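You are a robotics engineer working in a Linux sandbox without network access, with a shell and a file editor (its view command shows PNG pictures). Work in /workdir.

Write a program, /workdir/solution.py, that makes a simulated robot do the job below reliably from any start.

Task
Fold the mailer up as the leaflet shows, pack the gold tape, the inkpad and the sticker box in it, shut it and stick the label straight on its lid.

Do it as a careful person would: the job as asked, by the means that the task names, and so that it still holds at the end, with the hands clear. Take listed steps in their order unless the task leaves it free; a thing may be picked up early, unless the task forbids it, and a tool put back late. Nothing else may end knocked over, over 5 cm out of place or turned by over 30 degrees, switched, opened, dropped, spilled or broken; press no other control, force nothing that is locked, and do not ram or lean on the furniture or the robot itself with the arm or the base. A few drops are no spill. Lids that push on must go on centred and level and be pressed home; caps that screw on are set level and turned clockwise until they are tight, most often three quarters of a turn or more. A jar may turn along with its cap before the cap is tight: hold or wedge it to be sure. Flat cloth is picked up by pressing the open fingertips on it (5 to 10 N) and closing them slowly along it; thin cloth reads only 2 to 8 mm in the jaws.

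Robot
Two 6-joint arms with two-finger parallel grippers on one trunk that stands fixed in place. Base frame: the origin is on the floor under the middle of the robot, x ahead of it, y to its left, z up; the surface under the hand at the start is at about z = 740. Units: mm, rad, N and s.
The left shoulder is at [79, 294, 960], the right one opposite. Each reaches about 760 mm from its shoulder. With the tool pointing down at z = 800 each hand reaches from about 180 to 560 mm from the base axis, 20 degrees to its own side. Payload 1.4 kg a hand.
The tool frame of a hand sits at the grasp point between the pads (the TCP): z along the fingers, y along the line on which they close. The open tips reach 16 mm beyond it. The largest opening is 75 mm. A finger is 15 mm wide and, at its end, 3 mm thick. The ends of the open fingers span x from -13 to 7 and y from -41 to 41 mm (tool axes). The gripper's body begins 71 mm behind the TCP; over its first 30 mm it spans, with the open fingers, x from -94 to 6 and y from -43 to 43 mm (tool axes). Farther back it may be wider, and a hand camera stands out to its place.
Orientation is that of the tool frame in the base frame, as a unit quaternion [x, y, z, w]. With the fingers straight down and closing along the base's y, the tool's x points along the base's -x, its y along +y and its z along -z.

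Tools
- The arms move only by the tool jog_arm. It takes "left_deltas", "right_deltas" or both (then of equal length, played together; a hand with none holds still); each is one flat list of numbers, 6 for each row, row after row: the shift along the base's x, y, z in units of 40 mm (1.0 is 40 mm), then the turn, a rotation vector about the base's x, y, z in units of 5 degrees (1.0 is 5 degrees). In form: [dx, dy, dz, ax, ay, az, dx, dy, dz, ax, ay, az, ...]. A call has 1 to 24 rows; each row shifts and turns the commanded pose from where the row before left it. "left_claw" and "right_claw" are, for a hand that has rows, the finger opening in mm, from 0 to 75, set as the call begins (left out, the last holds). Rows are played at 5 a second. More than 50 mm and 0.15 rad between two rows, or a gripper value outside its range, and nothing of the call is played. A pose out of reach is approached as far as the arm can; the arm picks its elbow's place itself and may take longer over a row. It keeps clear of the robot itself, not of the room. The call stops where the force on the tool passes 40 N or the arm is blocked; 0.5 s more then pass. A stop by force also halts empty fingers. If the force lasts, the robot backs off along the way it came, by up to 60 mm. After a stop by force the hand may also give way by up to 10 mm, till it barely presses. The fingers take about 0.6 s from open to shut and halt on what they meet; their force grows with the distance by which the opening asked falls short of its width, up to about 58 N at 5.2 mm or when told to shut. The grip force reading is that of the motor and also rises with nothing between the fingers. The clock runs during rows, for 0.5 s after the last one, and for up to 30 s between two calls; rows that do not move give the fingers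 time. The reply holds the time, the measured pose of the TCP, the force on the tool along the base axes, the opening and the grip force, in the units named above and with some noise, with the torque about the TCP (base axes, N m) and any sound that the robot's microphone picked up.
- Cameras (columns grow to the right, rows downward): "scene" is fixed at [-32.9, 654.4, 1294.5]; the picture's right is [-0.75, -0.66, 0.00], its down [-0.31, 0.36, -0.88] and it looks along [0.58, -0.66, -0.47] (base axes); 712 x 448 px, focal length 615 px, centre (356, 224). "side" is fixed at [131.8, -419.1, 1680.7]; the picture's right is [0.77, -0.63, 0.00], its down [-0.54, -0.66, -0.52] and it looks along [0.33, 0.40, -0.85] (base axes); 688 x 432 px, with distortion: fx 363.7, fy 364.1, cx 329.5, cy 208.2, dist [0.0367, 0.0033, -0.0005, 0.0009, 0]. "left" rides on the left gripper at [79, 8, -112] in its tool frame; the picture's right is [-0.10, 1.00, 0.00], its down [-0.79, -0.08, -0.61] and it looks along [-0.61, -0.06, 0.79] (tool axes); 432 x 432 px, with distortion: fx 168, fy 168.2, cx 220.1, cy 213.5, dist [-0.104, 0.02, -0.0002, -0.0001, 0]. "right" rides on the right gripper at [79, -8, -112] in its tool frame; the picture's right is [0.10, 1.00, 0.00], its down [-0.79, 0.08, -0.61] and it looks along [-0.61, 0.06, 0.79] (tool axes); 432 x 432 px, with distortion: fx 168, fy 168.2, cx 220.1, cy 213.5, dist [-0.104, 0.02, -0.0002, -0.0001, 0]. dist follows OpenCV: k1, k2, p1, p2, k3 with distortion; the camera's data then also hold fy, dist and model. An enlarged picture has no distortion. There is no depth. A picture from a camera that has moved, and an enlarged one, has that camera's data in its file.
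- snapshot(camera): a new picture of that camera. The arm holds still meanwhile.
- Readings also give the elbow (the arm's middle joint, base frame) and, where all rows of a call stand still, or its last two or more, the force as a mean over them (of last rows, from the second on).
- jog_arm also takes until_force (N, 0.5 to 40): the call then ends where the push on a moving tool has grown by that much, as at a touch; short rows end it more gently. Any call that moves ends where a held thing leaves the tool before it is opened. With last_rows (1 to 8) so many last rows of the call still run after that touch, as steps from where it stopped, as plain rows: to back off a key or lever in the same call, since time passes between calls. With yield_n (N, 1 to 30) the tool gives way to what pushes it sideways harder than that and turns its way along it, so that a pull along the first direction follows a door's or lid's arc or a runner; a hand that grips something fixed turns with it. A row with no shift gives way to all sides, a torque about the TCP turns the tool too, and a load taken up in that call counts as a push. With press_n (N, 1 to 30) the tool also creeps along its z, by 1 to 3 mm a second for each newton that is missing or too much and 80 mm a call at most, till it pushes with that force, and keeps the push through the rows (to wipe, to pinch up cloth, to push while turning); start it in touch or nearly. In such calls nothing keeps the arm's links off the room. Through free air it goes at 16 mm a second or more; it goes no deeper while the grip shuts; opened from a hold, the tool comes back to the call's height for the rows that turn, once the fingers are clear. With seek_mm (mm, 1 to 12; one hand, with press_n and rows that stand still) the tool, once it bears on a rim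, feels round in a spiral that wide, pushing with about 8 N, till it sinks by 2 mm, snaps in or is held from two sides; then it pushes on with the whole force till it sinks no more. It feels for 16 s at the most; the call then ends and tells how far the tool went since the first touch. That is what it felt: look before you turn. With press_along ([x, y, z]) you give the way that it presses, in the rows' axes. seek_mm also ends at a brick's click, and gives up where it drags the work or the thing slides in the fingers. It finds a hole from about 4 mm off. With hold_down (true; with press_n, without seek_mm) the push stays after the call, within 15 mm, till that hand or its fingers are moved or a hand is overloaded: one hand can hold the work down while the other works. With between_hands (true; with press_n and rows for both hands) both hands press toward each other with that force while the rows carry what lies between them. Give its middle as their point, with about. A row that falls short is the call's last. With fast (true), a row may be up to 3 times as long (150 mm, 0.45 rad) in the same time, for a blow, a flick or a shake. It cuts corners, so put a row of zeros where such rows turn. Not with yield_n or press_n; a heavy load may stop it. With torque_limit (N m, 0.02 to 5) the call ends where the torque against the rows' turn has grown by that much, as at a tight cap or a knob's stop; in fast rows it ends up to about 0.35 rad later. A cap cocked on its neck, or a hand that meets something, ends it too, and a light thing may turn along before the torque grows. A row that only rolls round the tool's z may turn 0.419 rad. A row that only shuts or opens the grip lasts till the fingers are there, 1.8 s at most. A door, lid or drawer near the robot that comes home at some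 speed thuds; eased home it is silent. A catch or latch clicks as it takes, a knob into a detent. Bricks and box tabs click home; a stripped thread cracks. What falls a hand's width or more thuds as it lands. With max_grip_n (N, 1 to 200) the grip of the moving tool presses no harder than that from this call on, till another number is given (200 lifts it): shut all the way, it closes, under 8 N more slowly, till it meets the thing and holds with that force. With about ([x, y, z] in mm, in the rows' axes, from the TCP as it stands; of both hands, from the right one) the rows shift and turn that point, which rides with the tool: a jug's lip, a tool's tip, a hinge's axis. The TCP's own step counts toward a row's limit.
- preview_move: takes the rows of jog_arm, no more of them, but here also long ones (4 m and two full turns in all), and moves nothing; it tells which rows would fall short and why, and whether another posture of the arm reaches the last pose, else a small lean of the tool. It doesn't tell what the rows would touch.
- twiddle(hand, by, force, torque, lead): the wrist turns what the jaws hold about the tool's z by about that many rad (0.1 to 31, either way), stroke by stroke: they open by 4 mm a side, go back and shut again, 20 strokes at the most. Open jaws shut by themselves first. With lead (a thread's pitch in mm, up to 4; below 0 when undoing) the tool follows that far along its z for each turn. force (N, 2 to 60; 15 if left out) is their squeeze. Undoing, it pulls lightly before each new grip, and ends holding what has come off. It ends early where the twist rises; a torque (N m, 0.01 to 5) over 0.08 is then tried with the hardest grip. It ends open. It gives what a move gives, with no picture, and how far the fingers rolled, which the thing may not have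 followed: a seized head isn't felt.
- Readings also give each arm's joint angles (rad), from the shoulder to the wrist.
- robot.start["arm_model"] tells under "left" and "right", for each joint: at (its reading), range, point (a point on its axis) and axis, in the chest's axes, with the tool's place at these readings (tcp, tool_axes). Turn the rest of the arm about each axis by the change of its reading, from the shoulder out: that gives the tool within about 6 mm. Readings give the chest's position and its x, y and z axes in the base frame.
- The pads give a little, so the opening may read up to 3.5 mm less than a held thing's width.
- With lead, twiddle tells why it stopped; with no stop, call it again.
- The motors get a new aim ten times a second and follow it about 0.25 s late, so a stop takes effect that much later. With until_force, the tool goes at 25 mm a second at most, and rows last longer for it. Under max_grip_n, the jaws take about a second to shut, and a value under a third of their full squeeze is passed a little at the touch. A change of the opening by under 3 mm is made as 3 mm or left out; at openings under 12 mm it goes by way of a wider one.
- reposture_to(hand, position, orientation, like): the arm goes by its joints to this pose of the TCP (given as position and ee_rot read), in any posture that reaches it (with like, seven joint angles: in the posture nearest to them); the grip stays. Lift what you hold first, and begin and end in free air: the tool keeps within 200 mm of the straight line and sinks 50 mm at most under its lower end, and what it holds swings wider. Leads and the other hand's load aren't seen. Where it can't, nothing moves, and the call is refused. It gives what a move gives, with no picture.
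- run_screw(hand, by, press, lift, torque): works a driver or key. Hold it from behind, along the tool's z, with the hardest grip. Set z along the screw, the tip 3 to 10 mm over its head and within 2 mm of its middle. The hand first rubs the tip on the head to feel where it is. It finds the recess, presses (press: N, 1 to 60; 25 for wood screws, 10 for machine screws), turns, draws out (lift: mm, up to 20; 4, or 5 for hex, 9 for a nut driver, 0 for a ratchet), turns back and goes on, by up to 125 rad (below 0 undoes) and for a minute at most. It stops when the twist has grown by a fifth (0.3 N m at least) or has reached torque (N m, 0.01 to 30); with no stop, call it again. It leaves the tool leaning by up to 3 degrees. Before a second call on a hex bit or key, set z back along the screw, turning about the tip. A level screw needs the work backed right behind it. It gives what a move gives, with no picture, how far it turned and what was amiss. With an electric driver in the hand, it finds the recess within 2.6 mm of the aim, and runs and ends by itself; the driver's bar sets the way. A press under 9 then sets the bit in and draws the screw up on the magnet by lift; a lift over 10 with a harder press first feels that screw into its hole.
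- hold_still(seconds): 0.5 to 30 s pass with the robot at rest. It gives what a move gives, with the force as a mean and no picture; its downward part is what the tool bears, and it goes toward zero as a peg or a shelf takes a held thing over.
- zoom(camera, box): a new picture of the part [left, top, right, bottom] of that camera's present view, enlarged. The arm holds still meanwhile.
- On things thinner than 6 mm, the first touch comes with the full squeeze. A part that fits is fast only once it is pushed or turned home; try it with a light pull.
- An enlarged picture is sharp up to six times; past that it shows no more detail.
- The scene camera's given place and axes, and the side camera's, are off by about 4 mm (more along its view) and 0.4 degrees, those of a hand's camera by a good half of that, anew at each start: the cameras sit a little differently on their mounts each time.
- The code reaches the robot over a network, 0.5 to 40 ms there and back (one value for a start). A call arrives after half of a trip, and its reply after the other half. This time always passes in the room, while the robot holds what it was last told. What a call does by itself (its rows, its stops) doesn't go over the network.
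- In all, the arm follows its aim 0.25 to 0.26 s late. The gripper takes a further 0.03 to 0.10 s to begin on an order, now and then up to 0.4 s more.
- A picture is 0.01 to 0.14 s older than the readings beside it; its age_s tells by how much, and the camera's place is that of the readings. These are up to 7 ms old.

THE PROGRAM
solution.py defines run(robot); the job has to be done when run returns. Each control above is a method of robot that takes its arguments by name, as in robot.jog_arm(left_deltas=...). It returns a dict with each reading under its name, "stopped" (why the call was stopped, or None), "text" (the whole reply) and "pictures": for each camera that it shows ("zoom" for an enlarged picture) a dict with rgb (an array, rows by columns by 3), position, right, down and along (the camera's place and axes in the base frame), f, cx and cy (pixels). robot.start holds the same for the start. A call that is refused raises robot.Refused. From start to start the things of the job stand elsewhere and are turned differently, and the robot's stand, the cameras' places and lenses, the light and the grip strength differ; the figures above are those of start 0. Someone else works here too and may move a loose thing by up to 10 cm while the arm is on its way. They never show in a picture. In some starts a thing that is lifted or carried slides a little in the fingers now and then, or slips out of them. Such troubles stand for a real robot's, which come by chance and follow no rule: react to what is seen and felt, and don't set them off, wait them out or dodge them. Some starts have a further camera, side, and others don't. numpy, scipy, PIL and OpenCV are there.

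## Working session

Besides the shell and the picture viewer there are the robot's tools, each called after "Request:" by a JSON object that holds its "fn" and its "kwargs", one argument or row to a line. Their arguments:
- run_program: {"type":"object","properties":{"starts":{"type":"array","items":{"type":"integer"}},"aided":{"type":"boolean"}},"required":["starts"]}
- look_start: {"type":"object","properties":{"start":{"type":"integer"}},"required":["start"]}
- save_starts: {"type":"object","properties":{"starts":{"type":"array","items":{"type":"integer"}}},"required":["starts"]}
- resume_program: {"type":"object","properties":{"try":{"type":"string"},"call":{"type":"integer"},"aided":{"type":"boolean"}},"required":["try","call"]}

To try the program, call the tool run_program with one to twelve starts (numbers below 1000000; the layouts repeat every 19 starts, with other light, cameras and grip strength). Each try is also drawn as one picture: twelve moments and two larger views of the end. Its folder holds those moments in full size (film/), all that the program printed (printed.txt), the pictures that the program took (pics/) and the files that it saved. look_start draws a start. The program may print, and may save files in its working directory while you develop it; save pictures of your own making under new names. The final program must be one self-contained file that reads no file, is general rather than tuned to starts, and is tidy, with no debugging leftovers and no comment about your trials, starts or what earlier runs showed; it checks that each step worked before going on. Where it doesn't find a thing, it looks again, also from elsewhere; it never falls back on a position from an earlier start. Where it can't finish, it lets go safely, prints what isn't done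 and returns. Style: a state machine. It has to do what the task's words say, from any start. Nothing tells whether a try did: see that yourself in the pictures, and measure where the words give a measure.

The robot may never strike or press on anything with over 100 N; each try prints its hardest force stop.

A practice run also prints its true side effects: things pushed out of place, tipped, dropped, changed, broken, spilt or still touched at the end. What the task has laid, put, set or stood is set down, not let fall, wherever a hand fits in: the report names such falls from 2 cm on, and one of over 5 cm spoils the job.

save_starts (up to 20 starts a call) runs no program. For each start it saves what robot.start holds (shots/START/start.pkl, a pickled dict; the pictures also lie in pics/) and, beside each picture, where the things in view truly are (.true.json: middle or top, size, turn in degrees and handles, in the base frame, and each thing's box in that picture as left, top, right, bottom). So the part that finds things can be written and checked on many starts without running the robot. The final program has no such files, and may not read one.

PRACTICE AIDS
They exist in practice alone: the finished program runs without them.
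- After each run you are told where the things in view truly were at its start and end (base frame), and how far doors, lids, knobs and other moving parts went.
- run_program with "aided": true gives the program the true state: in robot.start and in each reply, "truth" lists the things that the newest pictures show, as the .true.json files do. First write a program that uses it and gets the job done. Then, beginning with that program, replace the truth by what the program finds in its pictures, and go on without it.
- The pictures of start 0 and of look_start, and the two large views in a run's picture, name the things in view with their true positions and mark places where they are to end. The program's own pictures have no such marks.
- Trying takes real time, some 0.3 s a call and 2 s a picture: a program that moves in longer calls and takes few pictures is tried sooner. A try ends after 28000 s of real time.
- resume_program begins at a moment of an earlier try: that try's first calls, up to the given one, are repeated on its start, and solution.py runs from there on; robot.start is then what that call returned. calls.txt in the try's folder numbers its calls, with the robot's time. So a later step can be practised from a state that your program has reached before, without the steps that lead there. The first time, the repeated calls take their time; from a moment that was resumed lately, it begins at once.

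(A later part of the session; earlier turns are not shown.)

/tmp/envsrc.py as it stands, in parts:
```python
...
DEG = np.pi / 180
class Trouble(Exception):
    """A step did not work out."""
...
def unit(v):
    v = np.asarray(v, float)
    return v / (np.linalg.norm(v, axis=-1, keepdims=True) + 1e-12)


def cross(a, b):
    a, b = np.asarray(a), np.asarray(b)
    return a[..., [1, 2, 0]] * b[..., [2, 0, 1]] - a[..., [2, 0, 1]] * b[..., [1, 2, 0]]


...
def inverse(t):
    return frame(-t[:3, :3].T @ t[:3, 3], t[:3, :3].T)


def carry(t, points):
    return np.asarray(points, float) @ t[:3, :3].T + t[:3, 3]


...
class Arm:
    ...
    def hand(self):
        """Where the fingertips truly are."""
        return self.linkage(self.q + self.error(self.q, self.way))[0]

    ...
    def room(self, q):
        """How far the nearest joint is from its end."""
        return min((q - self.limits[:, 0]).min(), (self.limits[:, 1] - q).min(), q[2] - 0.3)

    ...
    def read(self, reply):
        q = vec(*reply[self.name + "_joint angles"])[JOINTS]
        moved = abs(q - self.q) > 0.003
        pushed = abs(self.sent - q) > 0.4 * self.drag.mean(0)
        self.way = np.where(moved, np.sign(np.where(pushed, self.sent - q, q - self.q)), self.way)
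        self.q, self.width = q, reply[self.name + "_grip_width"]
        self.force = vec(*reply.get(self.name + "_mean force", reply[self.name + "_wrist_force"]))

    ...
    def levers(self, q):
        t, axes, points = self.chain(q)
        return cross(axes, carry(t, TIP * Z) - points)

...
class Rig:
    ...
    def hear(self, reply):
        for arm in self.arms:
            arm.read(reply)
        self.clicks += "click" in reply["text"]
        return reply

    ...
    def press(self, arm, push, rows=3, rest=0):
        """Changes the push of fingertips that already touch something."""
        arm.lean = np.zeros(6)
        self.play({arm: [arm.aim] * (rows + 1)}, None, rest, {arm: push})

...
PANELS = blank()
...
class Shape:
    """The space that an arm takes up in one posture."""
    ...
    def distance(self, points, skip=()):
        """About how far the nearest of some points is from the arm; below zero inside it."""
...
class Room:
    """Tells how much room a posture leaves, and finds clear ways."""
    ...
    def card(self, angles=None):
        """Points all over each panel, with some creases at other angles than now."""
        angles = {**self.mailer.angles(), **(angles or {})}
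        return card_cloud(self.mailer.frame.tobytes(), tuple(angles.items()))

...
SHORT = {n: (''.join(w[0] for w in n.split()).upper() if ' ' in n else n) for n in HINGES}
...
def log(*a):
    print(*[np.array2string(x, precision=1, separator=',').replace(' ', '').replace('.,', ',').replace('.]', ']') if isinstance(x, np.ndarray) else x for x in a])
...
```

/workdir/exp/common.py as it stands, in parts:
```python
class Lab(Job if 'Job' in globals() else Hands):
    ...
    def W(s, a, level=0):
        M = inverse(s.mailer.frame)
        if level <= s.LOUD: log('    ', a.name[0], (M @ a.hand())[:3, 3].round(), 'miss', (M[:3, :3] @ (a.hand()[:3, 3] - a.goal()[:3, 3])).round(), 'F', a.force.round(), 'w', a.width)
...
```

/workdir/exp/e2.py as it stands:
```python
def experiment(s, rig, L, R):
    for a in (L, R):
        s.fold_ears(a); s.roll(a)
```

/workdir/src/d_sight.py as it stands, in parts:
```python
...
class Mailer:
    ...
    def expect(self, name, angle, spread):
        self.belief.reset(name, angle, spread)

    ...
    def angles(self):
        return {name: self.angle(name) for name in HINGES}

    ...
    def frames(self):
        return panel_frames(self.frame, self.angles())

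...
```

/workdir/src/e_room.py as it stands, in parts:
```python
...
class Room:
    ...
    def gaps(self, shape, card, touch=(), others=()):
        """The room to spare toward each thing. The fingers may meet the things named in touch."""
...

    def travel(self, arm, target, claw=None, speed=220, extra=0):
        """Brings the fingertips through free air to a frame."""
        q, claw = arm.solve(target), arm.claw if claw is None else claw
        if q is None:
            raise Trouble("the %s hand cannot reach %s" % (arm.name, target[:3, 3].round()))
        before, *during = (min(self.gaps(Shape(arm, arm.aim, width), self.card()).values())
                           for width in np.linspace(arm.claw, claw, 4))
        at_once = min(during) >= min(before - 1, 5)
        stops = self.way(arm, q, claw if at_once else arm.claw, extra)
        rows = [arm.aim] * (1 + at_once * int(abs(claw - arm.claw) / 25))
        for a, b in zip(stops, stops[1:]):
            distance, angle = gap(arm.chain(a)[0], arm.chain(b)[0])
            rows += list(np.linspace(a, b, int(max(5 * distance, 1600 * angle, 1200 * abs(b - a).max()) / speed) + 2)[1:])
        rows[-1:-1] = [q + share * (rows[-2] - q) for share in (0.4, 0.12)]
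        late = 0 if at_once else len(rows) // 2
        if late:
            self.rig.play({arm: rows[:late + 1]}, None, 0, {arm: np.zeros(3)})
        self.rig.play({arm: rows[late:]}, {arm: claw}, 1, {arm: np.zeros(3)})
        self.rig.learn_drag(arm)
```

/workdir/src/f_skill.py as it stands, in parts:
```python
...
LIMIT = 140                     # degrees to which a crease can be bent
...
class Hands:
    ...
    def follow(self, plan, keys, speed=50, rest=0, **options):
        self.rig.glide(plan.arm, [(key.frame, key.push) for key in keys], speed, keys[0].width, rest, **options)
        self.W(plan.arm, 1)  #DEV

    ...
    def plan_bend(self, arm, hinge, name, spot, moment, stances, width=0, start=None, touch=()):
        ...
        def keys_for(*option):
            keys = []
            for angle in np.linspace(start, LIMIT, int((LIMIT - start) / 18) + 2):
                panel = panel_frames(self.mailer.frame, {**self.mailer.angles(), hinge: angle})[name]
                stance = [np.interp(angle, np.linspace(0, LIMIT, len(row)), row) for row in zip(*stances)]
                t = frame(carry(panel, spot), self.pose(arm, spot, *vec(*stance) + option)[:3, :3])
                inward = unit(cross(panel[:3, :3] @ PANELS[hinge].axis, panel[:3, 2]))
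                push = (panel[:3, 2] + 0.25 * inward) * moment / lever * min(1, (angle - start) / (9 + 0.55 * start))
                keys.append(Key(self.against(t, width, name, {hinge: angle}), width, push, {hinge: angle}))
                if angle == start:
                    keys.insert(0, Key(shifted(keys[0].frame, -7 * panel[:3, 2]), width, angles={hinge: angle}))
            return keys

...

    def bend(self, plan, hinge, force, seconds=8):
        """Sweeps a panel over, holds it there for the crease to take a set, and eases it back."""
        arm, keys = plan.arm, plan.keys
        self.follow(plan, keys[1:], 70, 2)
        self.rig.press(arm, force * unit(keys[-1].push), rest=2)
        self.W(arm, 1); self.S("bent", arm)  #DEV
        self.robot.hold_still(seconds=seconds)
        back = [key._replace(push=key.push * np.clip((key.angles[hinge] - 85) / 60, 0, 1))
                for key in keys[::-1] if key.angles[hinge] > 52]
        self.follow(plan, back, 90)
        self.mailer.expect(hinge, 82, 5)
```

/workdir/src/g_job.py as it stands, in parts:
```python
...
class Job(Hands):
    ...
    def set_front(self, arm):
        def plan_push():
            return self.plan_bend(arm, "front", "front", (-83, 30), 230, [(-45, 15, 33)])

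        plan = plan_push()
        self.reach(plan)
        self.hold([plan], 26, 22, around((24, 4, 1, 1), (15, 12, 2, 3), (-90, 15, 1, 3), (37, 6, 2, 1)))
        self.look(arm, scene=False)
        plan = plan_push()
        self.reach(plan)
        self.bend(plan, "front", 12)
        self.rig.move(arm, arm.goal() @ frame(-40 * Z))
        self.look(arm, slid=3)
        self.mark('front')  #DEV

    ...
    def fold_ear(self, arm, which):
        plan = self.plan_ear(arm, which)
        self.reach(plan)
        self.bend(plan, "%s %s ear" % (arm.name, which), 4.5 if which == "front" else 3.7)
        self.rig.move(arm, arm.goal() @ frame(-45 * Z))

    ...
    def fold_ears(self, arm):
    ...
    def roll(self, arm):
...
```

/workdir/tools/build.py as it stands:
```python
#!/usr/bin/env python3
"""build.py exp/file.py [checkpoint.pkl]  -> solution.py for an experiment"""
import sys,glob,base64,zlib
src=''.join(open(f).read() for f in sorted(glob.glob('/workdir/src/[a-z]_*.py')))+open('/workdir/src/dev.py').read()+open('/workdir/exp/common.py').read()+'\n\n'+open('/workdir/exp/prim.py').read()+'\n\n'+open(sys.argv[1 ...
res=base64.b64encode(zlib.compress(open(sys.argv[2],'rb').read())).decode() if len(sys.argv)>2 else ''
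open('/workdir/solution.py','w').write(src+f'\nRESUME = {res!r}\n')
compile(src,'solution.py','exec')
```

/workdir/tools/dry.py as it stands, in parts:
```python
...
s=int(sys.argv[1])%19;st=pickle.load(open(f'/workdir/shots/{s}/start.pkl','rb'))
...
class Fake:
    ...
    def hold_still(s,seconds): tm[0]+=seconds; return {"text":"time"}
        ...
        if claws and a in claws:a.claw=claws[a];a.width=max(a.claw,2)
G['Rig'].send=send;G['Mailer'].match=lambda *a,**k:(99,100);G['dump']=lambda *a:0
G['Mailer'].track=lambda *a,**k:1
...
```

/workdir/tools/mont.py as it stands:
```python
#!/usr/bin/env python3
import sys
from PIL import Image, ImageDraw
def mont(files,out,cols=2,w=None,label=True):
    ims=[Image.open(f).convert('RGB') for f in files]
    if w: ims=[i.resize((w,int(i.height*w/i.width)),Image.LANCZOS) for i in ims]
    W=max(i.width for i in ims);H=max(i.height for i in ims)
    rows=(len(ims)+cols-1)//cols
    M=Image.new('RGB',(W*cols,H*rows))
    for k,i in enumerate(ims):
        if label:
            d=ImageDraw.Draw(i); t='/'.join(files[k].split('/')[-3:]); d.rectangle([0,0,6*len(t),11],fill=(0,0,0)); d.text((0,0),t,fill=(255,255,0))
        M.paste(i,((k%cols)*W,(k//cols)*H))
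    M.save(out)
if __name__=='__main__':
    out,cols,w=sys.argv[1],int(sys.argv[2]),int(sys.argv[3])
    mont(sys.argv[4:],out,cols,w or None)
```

View /tmp/m.png

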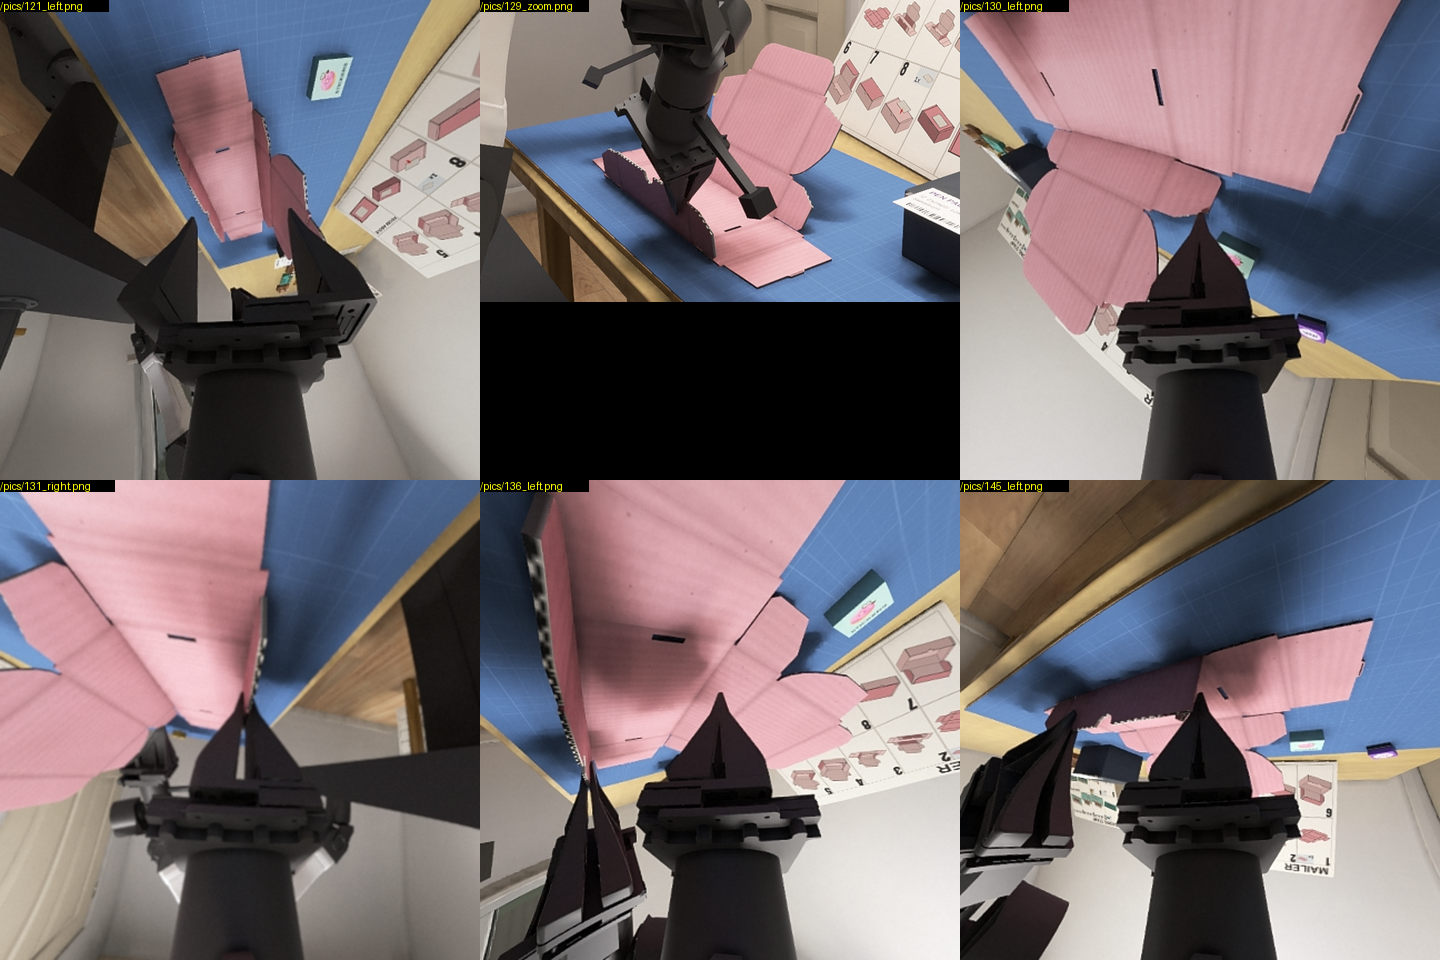

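```bash
cd /workdir && cat > exp/e3.py <<'E'
def experiment(s, rig, L, R):
    log(s.mailer.angles())
    old = Room.way
    def way(self, arm, q, width, extra=0):
        stops = old(self, arm, q, width, extra)
        if arm is L:
            log('width', width, arm.claw)
            for a, b in zip(stops, stops[1:]):
                for p in np.linspace(a, b, 9):
                    S = Shape(arm, p, width)
                    d = sorted((round(S.distance(pts, [j for j in range(10) if j != i])), SHORT[n], i) for n, pts in self.card().items() for i in range(10))
                    log(carry(inverse(s.mailer.frame), S.hand[:3, 3]).round(), d[:2])
                log('--')
            raise Trouble('x')
        return stops
    Room.way = way
    s.fold_ears(L)
E
tools/build.py exp/e3.py runs/057_start3/ck_back.pkl && tools/dry.py 3 | cut -c1-200
```

```text
{'floor': 0.1253439521374741, 'front': 79.4210326435886, 'back': 84.56752993225496, 'lid': -2.962628402134983, 'flap': -0.00622085002484599, 'left front ear': -0.004073480494239914, 'left back ear': -
plan plan_bend l [0,0,0] room 8 card 9
plan plan_bend l [0,0,0] room 10 card 9
plan plan_sweep l [-14,12,24] room 7 table 3
plan grip_front r [58,35] room 4 other arm 3
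plan plan_bend l [0,0,0] room 9 card 9
width 0 75.0
[5,130,179] [(45, 'LBE', 0), (45, 'LBE', 1)]
[5,131,187] [(45, 'LBE', 0), (45, 'LBE', 1)]
[5,133,196] [(45, 'LBE', 0), (45, 'LBE', 1)]
[4,135,204] [(45, 'LBE', 0), (45, 'LBE', 1)]
[3,137,213] [(45, 'LBE', 0), (45, 'LBE', 1)]
[2,139,221] [(45, 'LBE', 0), (45, 'LBE', 1)]
[1,141,230] [(45, 'LBE', 0), (45, 'LBE', 1)]
[-1,143,238] [(45, 'LBE', 0), (45, 'LBE', 1)]
[-3,145,246] [(45, 'LBE', 0), (45, 'LBE', 1)]
--
[-3,145,246] [(45, 'LBE', 0), (45, 'LBE', 1)]
[7,145,225] [(45, 'LBE', 0), (45, 'LBE', 1)]
[17,144,205] [(45, 'LBE', 0), (45, 'LBE', 1)]
[25,143,184] [(45, 'LBE', 0), (45, 'LBE', 1)]
[33,142,163] [(45, 'LBE', 0), (45, 'LBE', 1)]
[41,142,144] [(31, 'LW', 4), (31, 'LW', 7)]
[49,141,124] [(19, 'LW', 4), (19, 'LW', 7)]
[57,141,105] [(14, 'LW', 4), (15, 'LW', 7)]
[64,142,87] [(21, 'LW', 4), (21, 'LW', 7)]
--
[64,142,87] [(21, 'LW', 4), (21, 'LW', 7)]
[66,139,79] [(22, 'LW', 7), (23, 'LW', 4)]
[67,137,71] [(23, 'LW', 7), (24, 'LW', 8)]
[69,134,63] [(19, 'LBE', 4), (19, 'LBE', 7)]
[70,132,55] [(12, 'LBE', 4), (12, 'LBE', 7)]
[71,129,47] [(11, 'LBE', 4), (11, 'LBE', 7)]
[71,127,38] [(9, 'LBE', 4), (9, 'LBE', 7)]
[72,124,30] [(8, 'LBE', 4), (8, 'LBE', 7)]
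[72,122,22] [(7, 'LBE', 4), (7, 'LBE', 5)]
--
sol.Trouble: x [('experiment', 1737), ('fold_ears', 1513), ('reach', 1161), ('travel', 1084), ('way', 1734)]
dry done 8 s; cpu 1
```

```bash
cd /workdir && python3 - <<'E'
p='src/e_room.py';s=open(p).read()
a=s.index('        stops = self.way(arm, q, claw if');b=s.index('        rows[-1:-1] = ')
s=s[:a]+'''        width = claw if at_once else arm.claw
        rows = [arm.aim] * at_once * int(abs(claw - arm.claw) / 25) + self.paced(arm, self.way(arm, q, width, extra), width, speed)
'''+s[b:]
s=s.replace('''    def travel(self,''','''    def paced(self, arm, stops, width, speed):
        """Joint rows along a way. The joints trail unequally, so the rows are short where there is little room."""
        def length(a, b):
            parts = arm.levers(a) * (b - a)[:, None]
            return max(np.linalg.norm(parts.sum(0)), 1.5 * np.linalg.norm(parts[3:].sum(0)), 240 * abs(b - a).max())

        card, other = self.card(), self.other(arm)
        postures = np.vstack([np.linspace(a, b, int(length(a, b) / 15) + 1, False) for a, b in zip(stops, stops[1:])] + stops[-1:])
        rooms = [min(self.gaps(Shape(arm, posture, width), card, (), other).values()) for posture in postures]
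        times = np.cumsum([0] + [length(a, b) / np.clip(5.5 * min(rooms[k:k + 5]), 45, speed) + 1e-6
                                 for k, (a, b) in enumerate(zip(postures, postures[1:]))])
        ticks = np.linspace(0, times[-1], int(5 * times[-1]) + 2)
        return list(np.transpose([np.interp(ticks, times, joint) for joint in postures.T]))

    def travel(self,''')
open(p,'w').write(s)
E
tools/build.py exp/e2.py runs/057_start3/ck_back.pkl && tools/dry.py 3 | tail -1
```

```text
dry done 16 s; cpu 1
```

Request:
{"fn": "resume_program", "kwargs": {
  "try": "057_start3",
  "call": 98,
  "aided": true
}}

```text
start 3: the program ran to its end; ended at 181 s after 10 calls; force stops 0; side effects: swap box front is still touched; swap box left back ear is still touched; picture: runs/060_start3/film.png
truly, at the start (base frame, mm): mailer middle [411.0, 23.0, 753.0], turned -89.0 degrees; gold tape middle [512.0, 368.0, 760.0], turned -58.0 degrees; mailer inside top [415.0, 23.0, 755.0], turned -89.0 degrees; inkpad middle [635.0, 299.0, 760.0], turned -61.0 degrees; sticker box middle [556.0, 181.0, 760.0], turned 89.0 degrees; label middle [520.0, -266.0, 827.0], turned -89.0 degrees; mailer right front ear middle [337.0, -88.0, 753.0], turned to -0.0 degrees (shut 90.0, open 0.0); mailer front wall middle [334.0, 21.0, 753.0], turned to 0.0 degrees (shut 90.0, open 0.0); mailer right outer wall middle [413.0, -94.0, 753.0], turned to 0.0 degrees (shut 90.0, open 0.0); mailer right wall top middle [413.0, -123.0, 753.0], turned to -0.0 degrees (shut 90.0, open 0.0); mailer right inner wall middle [414.0, -151.0, 753.0], turned to -0.0 degrees (shut 90.0, open 0.0); mailer left front ear middle [334.0, 131.0, 753.0], turned to -0.0 degrees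 (shut 90.0, open 0.0); mailer right back ear middle [488.0, -86.0, 753.0], turned to 0.0 degrees (shut 90.0, open 0.0); mailer back wall middle [488.0, 24.0, 753.0], turned to -0.0 degrees (shut 90.0, open 0.0); blue project board middle [484.0, 24.0, 746.0], turned -89.0 degrees; mailer left outer wall middle [409.0, 139.0, 753.0], turned to 0.0 degrees (shut 90.0, open 0.0)
truly, at the end (base frame, mm): mailer middle [410.0, 24.0, 754.0], turned -89.0 degrees; gold tape middle [512.0, 368.0, 760.0], turned -58.0 degrees; mailer inside top [414.0, 24.0, 755.0], turned -89.0 degrees; inkpad middle [635.0, 299.0, 760.0], turned -61.0 degrees; sticker box middle [556.0, 181.0, 760.0], turned 89.0 degrees; label middle [520.0, -266.0, 827.0], turned -89.0 degrees; mailer left back ear middle [463.0, 135.0, 777.0], turned to -0.8 degrees (shut 90.0, open 0.0); mailer right front ear middle [358.0, -87.0, 777.0], turned to -0.9 degrees (shut 90.0, open 0.0); mailer front wall middle [356.0, 23.0, 779.0], turned to 84.4 degrees (shut 90.0, open 0.0); mailer left lid wing middle [477.0, 123.0, 854.0], turned to 1.3 degrees (shut 90.0, open 0.0); mailer left outer wall middle [407.0, 141.0, 754.0], turned to 0.4 degrees (shut 90.0, open 0.0); mailer left wall top middle [406.0, 169.0, 754.0], turned to 0.0 degrees (shut 90.0, open 0.0); mailer right outer wall middle [412.0, -92.0, 753.0], turned to 0.0 degrees (shut 90.0, open 0.0); mailer left inner wall middle [406.0, 197.0, 754.0], turned to -0.0 degrees (shut 90.0, open 0.0); mailer right wall top middle [413.0, -121.0, 753.0], turned to 0.0 degrees (shut 90.0, open 0.0); mailer right back ear middle [468.0, -84.0, 777.0], turned to -1.0 degrees (shut 90.0, open 0.0)
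truly, parts that move: mailer right front ear turns from 90 (shut) to 0 (open) degrees: -0 at the start, -0.9 to -0 on the way, -0.9 at the end; mailer front wall turns from 90 (shut) to 0 (open) degrees: 0 at the start, 0 to 84.4 on the way, 84.4 at the end; mailer right outer wall turns from 90 (shut) to 0 (open) degrees: 0 at the start, 0 to 0 on the way, 0 at the end; mailer right wall top turns from 90 (shut) to 0 (open) degrees: -0 at the start, -0 to -0 on the way, 0 at the end; mailer right inner wall turns from 90 (shut) to 0 (open) degrees: -0 at the start, -0 to -0 on the way, 0 at the end; mailer left front ear turns from 90 (shut) to 0 (open) degrees: -0 at the start, -0.9 to -0 on the way, -0.9 at the end; mailer right back ear turns from 90 (shut) to 0 (open) degrees: 0 at the start, -1 to 0 on the way, -1 at the end; mailer back wall turns from 90 (shut) to 0 (open) degrees: -0 at the start, -0 to 80.6 on the way, 79.2 at the end
#108 saw 0.77 front=84 LBE=-1  at [410,24,1] err [0,-0.3,-0.1]
TypeError: can't multiply sequence by non-int of type 'numpy.bool' [('experiment', 1734), ('fold_ears', 1526), ('fold_ear', 1463), ('reach', 1172), ('travel', 1099)]
```

```bash
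cd /workdir && sed -i 's/rows = \[arm.aim\] \* at_once \* int(abs(claw - arm.claw) \/ 25)/rows = [arm.aim] * int(at_once * abs(claw - arm.claw) \/ 25)/' src/e_room.py && sed -i 's/shifted(keys\[0\].frame, -7 \* panel/shifted(keys[0].frame, -10 * panel/' src/f_skill.py && tools/build.py exp/e2.py runs/057_start3/ck_back.pkl && tools/dry.py 3 | tail -2
```

```text
plan stand_by r [-50,200,140,-25] room 32 joints 0
dry done 221 s; cpu 5
```

Request:
{"fn": "resume_program", "kwargs": {
  "try": "057_start3",
  "call": 98,
  "aided": true
}}

```text
start 3: the program ran to its end; ended at 410 s after 139 calls; force stops 0; side effects: none; picture: runs/061_start3/film.png
truly, at the start (base frame, mm): mailer middle [411.0, 23.0, 753.0], turned -89.0 degrees; gold tape middle [512.0, 368.0, 760.0], turned -58.0 degrees; mailer inside top [415.0, 23.0, 755.0], turned -89.0 degrees; inkpad middle [635.0, 299.0, 760.0], turned -61.0 degrees; sticker box middle [556.0, 181.0, 760.0], turned 89.0 degrees; label middle [520.0, -266.0, 827.0], turned -89.0 degrees; mailer right front ear middle [337.0, -88.0, 753.0], turned to -0.0 degrees (shut 90.0, open 0.0); mailer front wall middle [334.0, 21.0, 753.0], turned to 0.0 degrees (shut 90.0, open 0.0); mailer right outer wall middle [413.0, -94.0, 753.0], turned to 0.0 degrees (shut 90.0, open 0.0); mailer right wall top middle [413.0, -123.0, 753.0], turned to -0.0 degrees (shut 90.0, open 0.0); mailer right inner wall middle [414.0, -151.0, 753.0], turned to -0.0 degrees (shut 90.0, open 0.0); mailer left front ear middle [334.0, 131.0, 753.0], turned to -0.0 degrees (shut 90.0, open 0.0); mailer right back ear middle [488.0, -86.0, 753.0], turned to 0.0 degrees (shut 90.0, open 0.0); mailer back wall middle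 [488.0, 24.0, 753.0], turned to -0.0 degrees (shut 90.0, open 0.0); blue project board middle [484.0, 24.0, 746.0], turned -89.0 degrees; mailer left outer wall middle [409.0, 139.0, 753.0], turned to 0.0 degrees (shut 90.0, open 0.0)
truly, at the end (base frame, mm): mailer middle [385.0, 32.0, 753.0], turned -85.0 degrees; gold tape middle [512.0, 368.0, 760.0], turned -58.0 degrees; mailer inside top [389.0, 33.0, 755.0], turned -85.0 degrees; inkpad middle [635.0, 299.0, 760.0], turned -61.0 degrees; sticker box middle [556.0, 181.0, 760.0], turned 89.0 degrees; label middle [520.0, -266.0, 827.0], turned -89.0 degrees; mailer left lid wing middle [434.0, 134.0, 855.0], turned to -0.8 degrees (shut 90.0, open 0.0); mailer right inner wall middle [399.0, -136.0, 769.0], turned to -0.9 degrees (shut 90.0, open 0.0); mailer right lid wing middle [449.0, -61.0, 855.0], turned to -0.1 degrees (shut 90.0, open 0.0); mailer left wall top middle [379.0, 120.0, 805.0], turned to 86.2 degrees (shut 90.0, open 0.0); mailer right front ear middle [359.0, -72.0, 778.0], turned to 50.2 degrees (shut 90.0, open 0.0); mailer right wall top middle [397.0, -112.0, 755.0], turned to 29.9 degrees (shut 90.0, open 0.0); mailer left outer wall middle [378.0, 123.0, 779.0], turned to 89.4 degrees (shut 90.0, open 0.0); mailer left front ear middle [349.0, 117.0, 778.0], turned to 89.4 degrees (shut 90.0, open 0.0); mailer left inner wall middle [379.0, 116.0, 780.0], turned to 93.0 degrees (shut 90.0, open 0.0); mailer right outer wall middle [395.0, -84.0, 754.0], turned to 0.1 degrees (shut 90.0, open 0.0)
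truly, parts that move: mailer right front ear turns from 90 (shut) to 0 (open) degrees: -0 at the start, -0.9 to 108.7 on the way, 50.2 at the end; mailer front wall turns from 90 (shut) to 0 (open) degrees: 0 at the start, 0 to 90.9 on the way, 89.4 at the end; mailer right outer wall turns from 90 (shut) to 0 (open) degrees: 0 at the start, 0 to 7.3 on the way, 0.1 at the end; mailer right wall top turns from 90 (shut) to 0 (open) degrees: -0 at the start, -0 to 30.1 on the way, 29.9 at the end; mailer right inner wall turns from 90 (shut) to 0 (open) degrees: -0 at the start, -1 to 3.1 on the way, -0.9 at the end; mailer left front ear turns from 90 (shut) to 0 (open) degrees: -0 at the start, -0.9 to 165.7 on the way, 89.4 at the end; mailer right back ear turns from 90 (shut) to 0 (open) degrees: 0 at the start, -1 to 158.8 on the way, 94.4 at the end; mailer back wall turns from 90 (shut) to 0 (open) degrees: -0 at the start, -0 to 89.2 on the way, 88.3 at the end
#108 saw 0.78 front=84  at [409,24,1] err [0.9,-0.4,-0.1]
#112 bent back=70 LBE=146 [409,24,754,1,0]
#119 bent LFE=155 LBE=87 [410,23,753,1,0]
#125 saw 0.86 LFE=98 LFE=98(87) LBE=87(77) at [410,23,1] err [-0.2,0.4,0.1]
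CHECKPOINT left_ears 125 t 223.8
#129 under front=73 [414,24,766,1,14]
#133 saw 0.87 front=84 LO=6 LT=3 LI=2 LFE=98(86) at [412,20,0] err [-1,1,0.5]
#140 saw 0.84 LFE=106 LBE=99 LO=92 LT=51 LI=12 LFE=106(90) LBE=99(90) LT=51(58) at [412,18,-1] err [0.4,0.8,0.2]
#145 saw 0.92 LFE=97 LBE=90 LI=7 RW=-4 LFE=97(89) LT=51(56) at [407,10,-5] err [0,0.9,-0.5]
#148 forked LFE=89 LO=88 LT=89 LI=68 [406,10,754,-5,0]
#151 pinched front=82 LT=69 LI=111 [408,9,754,-5,0]
   ! 152 heard: click
#153 rocked LT=80 LI=101 [408,8,753,-5,0]
#157 saw 0.88 RW=0 LT=79(83) LI=100(92) at [401,8,0] err [1.3,-0.7,-0.8]
#162 seated front=88 LT=85 LI=94 [404,6,753,-1,0]
#170 saw 0.90  LT=85(76) at [404,6,-1] err [0.4,0.4,-0.1]
CHECKPOINT left_rolled 170 t 289.3
#180 saw 0.78  LT=86(74) at [408,24,1] err [-0.7,0.7,0]
#184 bent back=89 RBE=158 [407,24,756,1,3]
#191 bent RFE=107 RBE=95 [408,27,756,2,3]
#197 saw 0.84 RFE=63 LFE=89(96) LO=89(93) LT=86(76) LI=93(89) RFE=63(76) RBE=95(83) at [407,27,1] err [0.3,1.1,0.1]
CHECKPOINT right_ears 197 t 351.4
#201 under  [413,24,776,2,0]
#205 saw 0.87 RO=7 RT=4 RI=3 LFE=89(96) LT=86(72) RFE=63(77) at [410,27,2] err [-1.1,1.4,-0.1]
#212 saw 0.71 RO=0 RT=30 RI=-1 LFE=89(96) LT=86(72) LI=93(88) RFE=63(90) RBE=95(90) RO=0(97) RT=30(55) RI=-1(13) at [409,30,3] err [-0.7,1.5,-0.6]
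#216 forked RFE=66 [409,31,753,3,0]
#219 pinched RFE=85 [403,33,754,7,0]
#221 rocked front=91 [402,44,753,8,0]
#225 saw 0.81 RFE=63 RFE=63(87) RO=0(95) RT=30(88) RI=-1(92) at [390,40,4] err [-0.3,2.3,0.1]
#231 seated lid=-4 RFE=50 [386,34,753,4,0]
#237 saw 0.74  LFE=89(95) LBE=89(85) LT=86(73) LI=93(85) RFE=50(89) RO=0(96) RT=30(88) RI=-1(94) at [385,32,5] err [-0.5,1.6,-0.4]
<run_path>.Trouble: the tab has not clicked [('experiment', 1734), ('roll', 1583)]
```

```bash
cd /workdir && ls runs/061_start3/pics | grep png | tr '\n' ' '; grep -n -E "snapshot|zoom" runs/061_start3/calls.txt | awk -F: '$1>170 && $1<206' | cut -d: -f2 | tr '\n' ';'
```

```text
121_left.png 131_zoom.png 132_left.png 133_right.png 137_left.png 146_left.png 151_zoom.png 152_left.png 153_right.png 157_left.png 161_zoom.png 162_right.png 168_zoom.png 169_right.png 174_zoom.png 175_left.png 178_left.png 182_left.png 184_left.png 187_zoom.png 188_left.png 194_left.png 200_zoom.png 201_left.png 202_right.png 211_zoom.png 212_right.png 213_left.png 218_right.png 226_right.png 231_zoom.png 232_right.png 233_left.png 237_right.png 240_zoom.png 241_left.png 248_zoom.png 249_left.png 253_right.png 256_right.png 258_right.png 262_zoom.png 263_right.png 269_right.png 274_zoom.png 275_right.png 276_left.png 178 308.7 s zoom;179 308.7 s snapshot;180 308.7 s snapshot;184 317.6 s snapshot;191 339.9 s snapshot;195 351.5 s zoom;196 351.5 s snapshot;197 351.5 s snapshot;201 359.4 s snapshot;204 361.8 s zoom;205 361.8 s snapshot;
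```

```bash
cd /workdir && P=runs/061_start3/pics; tools/mont.py /tmp/m.png 3 432 $P/146_left.png $P/226_right.png $P/231_zoom.png; ls runs/061_start3/film | head -20 | tr '\n' ' '
```

```text
00_162s.png 01_181s.png 02_198s.png 03_222s.png 04_234s.png 05_262s.png 06_276s.png 07_311s.png 08_329s.png 09_368s.png 10_388s.png 11_410s.png 
```

View /tmp/m.png

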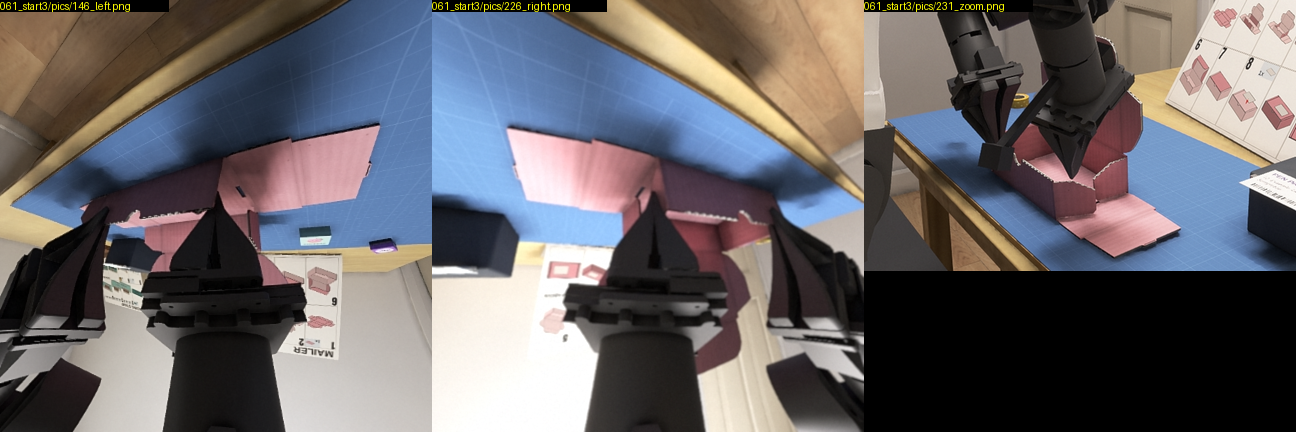

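```bash
cd /workdir && python3 - <<'E'
p='src/f_skill.py';s=open(p).read()
a=s.index('    def bend(')
s=s[:a]+'''    def swung(self, hinge, a, b):
        """The angle from one hand frame to another round a crease, in degrees."""
        panel, local = PANELS[hinge], inverse(self.mailer.frames()[hinge])
        a, b = (cross(panel.axis, carry(local, t[:3, 3]) - panel.pivot) for t in (a, b))
        return np.arctan2(cross(a, b) @ panel.axis, a @ b) / DEG

    def bend(self, plan, hinge, aim, most, seconds=8):
        """Sweeps a panel over to an angle, holds it there for the crease to take a set, and eases it back."""
        arm, keys = plan.arm, plan.keys
        self.follow(plan, keys[1:], 70, 2)
        for force in np.linspace(np.linalg.norm(keys[-1].push), most, 7)[1:]:
            if LIMIT + self.swung(hinge, keys[-1].frame, arm.hand()) > aim:
                break
            self.rig.press(arm, force * unit(keys[-1].push), 1, 2)
            if self.LOUD: self.W(arm, 1); self.S("F %.1f reached %.0f" % (force, LIMIT + self.swung(hinge, keys[-1].frame, arm.hand())), arm)  #DEV
        self.rig.hear(self.robot.hold_still(seconds=seconds))
        reached = LIMIT + self.swung(hinge, keys[-1].frame, arm.hand())
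        self.S("bent %.0f F %.1f" % (reached, np.linalg.norm(arm.push)), arm)  #DEV
        back = [key._replace(push=key.push * np.clip((key.angles[hinge] - 85) / 60, 0, 1))
                for key in keys[::-1] if key.angles[hinge] > 52]
        self.follow(plan, back, 90)
        self.mailer.expect(hinge, 0.63 * (reached - 9), 5)
        return reached
'''
open(p,'w').write(s)
p='src/g_job.py';s=open(p).read()
s=s.replace('4.5 if which == "front" else 3.7','143, 8').replace('self.bend(plan, "front", 12)','self.bend(plan, "front", 150, 12)')
open(p,'w').write(s)
E
cat > exp/e2.py <<'E'
def experiment(s, rig, L, R):
    s.LOUD=1
    s.fold_ears(R); s.LOUD=0; s.roll(R)
E
tools/build.py exp/e2.py runs/061_start3/ck_left_rolled.pkl && tools/dry.py 3 | tail -2
```

```text
KeyError: 'left_joint angles' [('experiment', 1746), ('fold_ears', 1538), ('fold_ear', 1476), ('bend', 1303), ('hear', 362), ('read', 282)]
dry done 36 s; cpu 1
```

```bash
cd /workdir && sed -i "s/^G\['Rig'\].send=send;/G['Rig'].hear=lambda s,r:r;G['Rig'].send=send;/" tools/dry.py && tools/dry.py 3 | tail -2
```

```text
plan stand_by r [-50,200,140,-25] room 32 joints 0
dry done 118 s; cpu 2
```

Request:
{"fn": "resume_program", "kwargs": {
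  "try": "061_start3",
  "call": 170,
  "aided": true
}}

```text
start 3: the program ran to its end; ended at 392 s after 62 calls; force stops 0; side effects: swap box front is still touched; swap box right roll is still touched; swap box right inner is still touched; swap box left side is still touched; picture: runs/062_start3/film.png
truly, at the start (base frame, mm): mailer middle [411.0, 23.0, 753.0], turned -89.0 degrees; gold tape middle [512.0, 368.0, 760.0], turned -58.0 degrees; mailer inside top [415.0, 23.0, 755.0], turned -89.0 degrees; inkpad middle [635.0, 299.0, 760.0], turned -61.0 degrees; sticker box middle [556.0, 181.0, 760.0], turned 89.0 degrees; label middle [520.0, -266.0, 827.0], turned -89.0 degrees; mailer right front ear middle [337.0, -88.0, 753.0], turned to -0.0 degrees (shut 90.0, open 0.0); mailer front wall middle [334.0, 21.0, 753.0], turned to 0.0 degrees (shut 90.0, open 0.0); mailer right outer wall middle [413.0, -94.0, 753.0], turned to 0.0 degrees (shut 90.0, open 0.0); mailer right wall top middle [413.0, -123.0, 753.0], turned to -0.0 degrees (shut 90.0, open 0.0); mailer right inner wall middle [414.0, -151.0, 753.0], turned to -0.0 degrees (shut 90.0, open 0.0); mailer left front ear middle [334.0, 131.0, 753.0], turned to -0.0 degrees (shut 90.0, open 0.0); mailer right back ear middle [488.0, -86.0, 753.0], turned to 0.0 degrees (shut 90.0, open 0.0); mailer back wall middle [488.0, 24.0, 753.0], turned to -0.0 degrees (shut 90.0, open 0.0); blue project board middle [484.0, 24.0, 746.0], turned -89.0 degrees; mailer left outer wall middle [409.0, 139.0, 753.0], turned to 0.0 degrees (shut 90.0, open 0.0)
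truly, at the end (base frame, mm): mailer middle [417.0, 27.0, 828.0], turned -87.0 degrees; gold tape middle [512.0, 368.0, 760.0], turned -58.0 degrees; mailer inside top [421.0, 26.0, 829.0], turned -87.0 degrees; inkpad middle [635.0, 299.0, 760.0], turned -61.0 degrees; sticker box middle [556.0, 181.0, 760.0], turned 89.0 degrees; label middle [520.0, -266.0, 827.0], turned -89.0 degrees; mailer right wall top middle [422.0, -68.0, 778.0], turned to 89.2 degrees (shut 90.0, open 0.0); mailer right inner wall middle [421.0, -49.0, 798.0], turned to 22.0 degrees (shut 90.0, open 0.0); mailer right front ear middle [390.0, -44.0, 769.0], turned to 89.1 degrees (shut 90.0, open 0.0); mailer right outer wall middle [421.0, -47.0, 764.0], turned to 81.6 degrees (shut 90.0, open 0.0); mailer right back ear middle [450.0, -41.0, 769.0], turned to 88.9 degrees (shut 90.0, open 0.0); mailer right lid wing middle [477.0, -109.0, 804.0], turned to 0.0 degrees (shut 90.0, open 0.0); mailer front wall middle [366.0, 4.0, 842.0], turned to 87.8 degrees (shut 90.0, open 0.0); mailer lid middle [474.0, -53.0, 885.0], turned to 0.7 degrees (shut 90.0, open 0.0); mailer back wall middle [470.0, 9.0, 842.0], turned to 88.9 degrees (shut 90.0, open 0.0); mailer tuck flap middle [478.0, -113.0, 925.0], turned to 0.0 degrees (shut 90.0, open 0.0)
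truly, parts that move: mailer right front ear turns from 90 (shut) to 0 (open) degrees: -0 at the start, -0.9 to 172 on the way, 89.1 at the end; mailer front wall turns from 90 (shut) to 0 (open) degrees: 0 at the start, 0 to 88.7 on the way, 87.8 at the end; mailer right outer wall turns from 90 (shut) to 0 (open) degrees: 0 at the start, 0 to 90.9 on the way, 81.6 at the end; mailer right wall top turns from 90 (shut) to 0 (open) degrees: -0 at the start, -0 to 97.9 on the way, 89.2 at the end; mailer right inner wall turns from 90 (shut) to 0 (open) degrees: -0 at the start, -0 to 22 on the way, 22 at the end; mailer left front ear turns from 90 (shut) to 0 (open) degrees: -0 at the start, -0.9 to 165.7 on the way, 89.4 at the end; mailer right back ear turns from 90 (shut) to 0 (open) degrees: 0 at the start, -1 to 153.7 on the way, 88.9 at the end; mailer back wall turns from 90 (shut) to 0 (open) degrees: -0 at the start, -0 to 89 on the way, 88.9 at the end
     l [-58,60,30] miss [-4,2,-3] F [-2,1,0] w 35.8
     l [-56,59,30] miss [-2,1,-2] F [-1,1,0] w 2.6
     l [-52,75,31] miss [-3,3,-2] F [2,-1,-1] w 2.6
     l [-54,75,30] miss [-4,3,-3] F [2,-2,2] w 2.6
#180 saw 0.76  LT=86(74) at [407,24,1] err [-0.4,1.3,0.1]
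     r [30,-60,29] miss [5,5,5] F [-2,-2,1] w 0.0
#184 bent 153 F 1.6 back=89 RBE=154 [406,25,756,1,2]
     r [20,-108,19] miss [-1,-3,-6] F [-3,1,1] w 0.0
     r [-26,-80,26] miss [-1,-10,-1] F [-1,-6,4] w 0.0
     r [-26,-80,27] miss [-0,-10,-1] F [2,-4,3] w 0.0
#190 F 2.8 reached 123 RFE=108 RBE=91 [407,27,755,2,2]
     r [-27,-79,27] miss [-2,-9,-1] F [2,-3,3] w 0.0
#192 F 3.9 reached 126  [407,27,755,2,2]
     r [-29,-79,26] miss [-3,-9,-1] F [3,-4,3] w 0.0
#194 F 4.9 reached 127 RFE=112 [407,27,755,2,2]
     r [-31,-78,26] miss [-6,-8,-2] F [3,-4,3] w 0.0
#196 F 5.9 reached 131 RFE=121 [406,27,756,1,2]
     r [-35,-75,25] miss [-10,-6,-2] F [4,-4,2] w 0.0
#198 F 7.0 reached 141 RFE=139 [404,26,756,0,3]
     r [-36,-74,25] miss [-11,-5,-2] F [5,-5,3] w 0.0
#200 F 8.0 reached 145 RFE=149 [404,26,756,0,3]
#202 bent 161 F 8.0 RFE=172 [403,26,756,-1,3]
     r [-28,-105,26] miss [-2,0,-2] F [2,1,-1] w 0.0
#207 saw 0.85 RFE=102 LT=86(75) RFE=102(94) at [403,27,0] err [-0.4,0.2,-0.2]
CHECKPOINT right_ears 207 t 355.0
#211 under  [414,21,779,1,1]
#215 saw 0.86 RO=8 RT=4 RI=3 LFE=89(94) LT=86(72) RFE=102(94) RT=4(0) at [407,26,1] err [-0.2,1.8,0.3]
#222 saw 0.89 RO=91 RT=56 RI=11 LFE=89(94) LT=86(73) RFE=102(90) at [408,29,3] err [0.2,0.6,-0.8]
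#226 forked RBE=101 RT=82 RI=4 [408,29,753,3,0]
#229 pinched RT=93 RI=2 [416,36,753,3,0]
#231 rocked RT=98 [416,35,764,3,7]
   ! 232 the right forearm leant on something, up to 10 N
   ! 232 stops so far: 1
   ! 232 stopped in row 3 (right hand): the arm was blocked (forearm on something outside); the commanded pose is now the measured one
<run_path>.Trouble: a move was stopped: stopped in row 3 (right hand): the arm was blocked (forearm on something outside); the commanded pose is now the measured one [('experiment', 1746), ('roll', 1584), ('grip', 437), ('send', 357)]
```

```bash
cd /workdir && P=runs/062_start3/pics; ls $P | grep png | tail -7 | tr '\n' ' '; tools/mont.py /tmp/m.png 4 400 $(ls $P/*.png | tail -5 | head -4)
```

```text
251_zoom.png 252_left.png 259_zoom.png 260_left.png 264_right.png 267_right.png 269_right.png 
```

View /tmp/m.png

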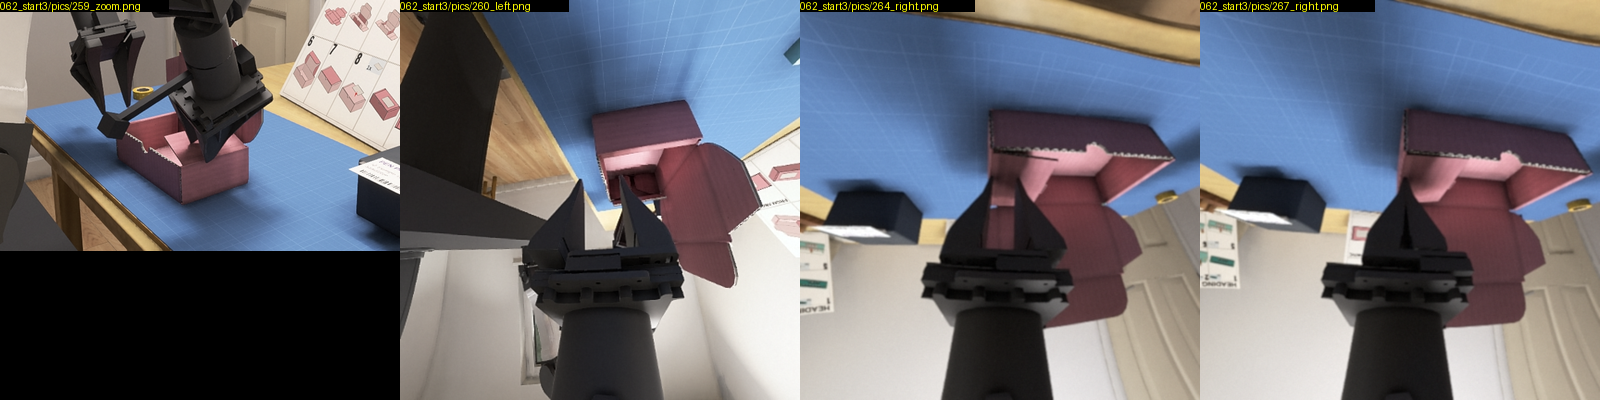

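```bash
cd /workdir && cat tools/stance.py tools/env.py
```

```text
exec(open('/workdir/tools/env.py').read())
def tune(s,arm,hinge,name,spot,o,n=100,places=((400,0,0),(380,50,0),(420,-50,0)),touch=()):
    s.room.choose=lambda arm,kf,o,*a,**k: Plan(arm,kf(0,0,0),0,0)
    def ev(o,fl):
        out=[]
        for pl in places:
            s.belief.reset('place',pl,.1)
            p=s.plan_bend(arm,hinge,name,spot,55,o)
            out.append((round(s.room.spare(arm,p.keys,(name,*touch),(),fl)[0],1),s.room.tight))
            if out[-1][0]<=fl:break
        return min(out)
    rng=np.random.default_rng(0);o=vec(*o);b=ev(o,-99);print(b)
    for i in range(n):
        c=(o+rng.normal(size=o.shape)*[10,4,4]*(rng.random((len(o),1))<.5)).round();v=ev(c,b[0])
        if v[0]>b[0]:o,b=c,v
    print(o.tolist(),b)
import glob,sys
_src=''.join(open(f).read() for f in sorted(glob.glob('/workdir/src/[a-z]_*.py')))+open('/workdir/src/dev.py').read()+open('/workdir/exp/common.py').read()
open('/tmp/envsrc.py','w').write(_src)
exec(compile(_src,'/tmp/envsrc.py','exec'),globals())
def load(f): return undump(open(f,'rb').read(),None)
def lastrun(): return sorted(glob.glob('/workdir/runs/*/'))[-1]
def tile(ims,cols,out='/tmp/m.png'):
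    H=max(i.shape[0] for i in ims);W=max(i.shape[1] for i in ims);M=np.zeros((H*((len(ims)+cols-1)//cols),W*cols,3),'u1')
    for k,i in enumerate(ims):M[k//cols*H:k//cols*H+i.shape[0],k%cols*W:k%cols*W+i.shape[1]]=i
    cv2.imwrite(out,M)
```

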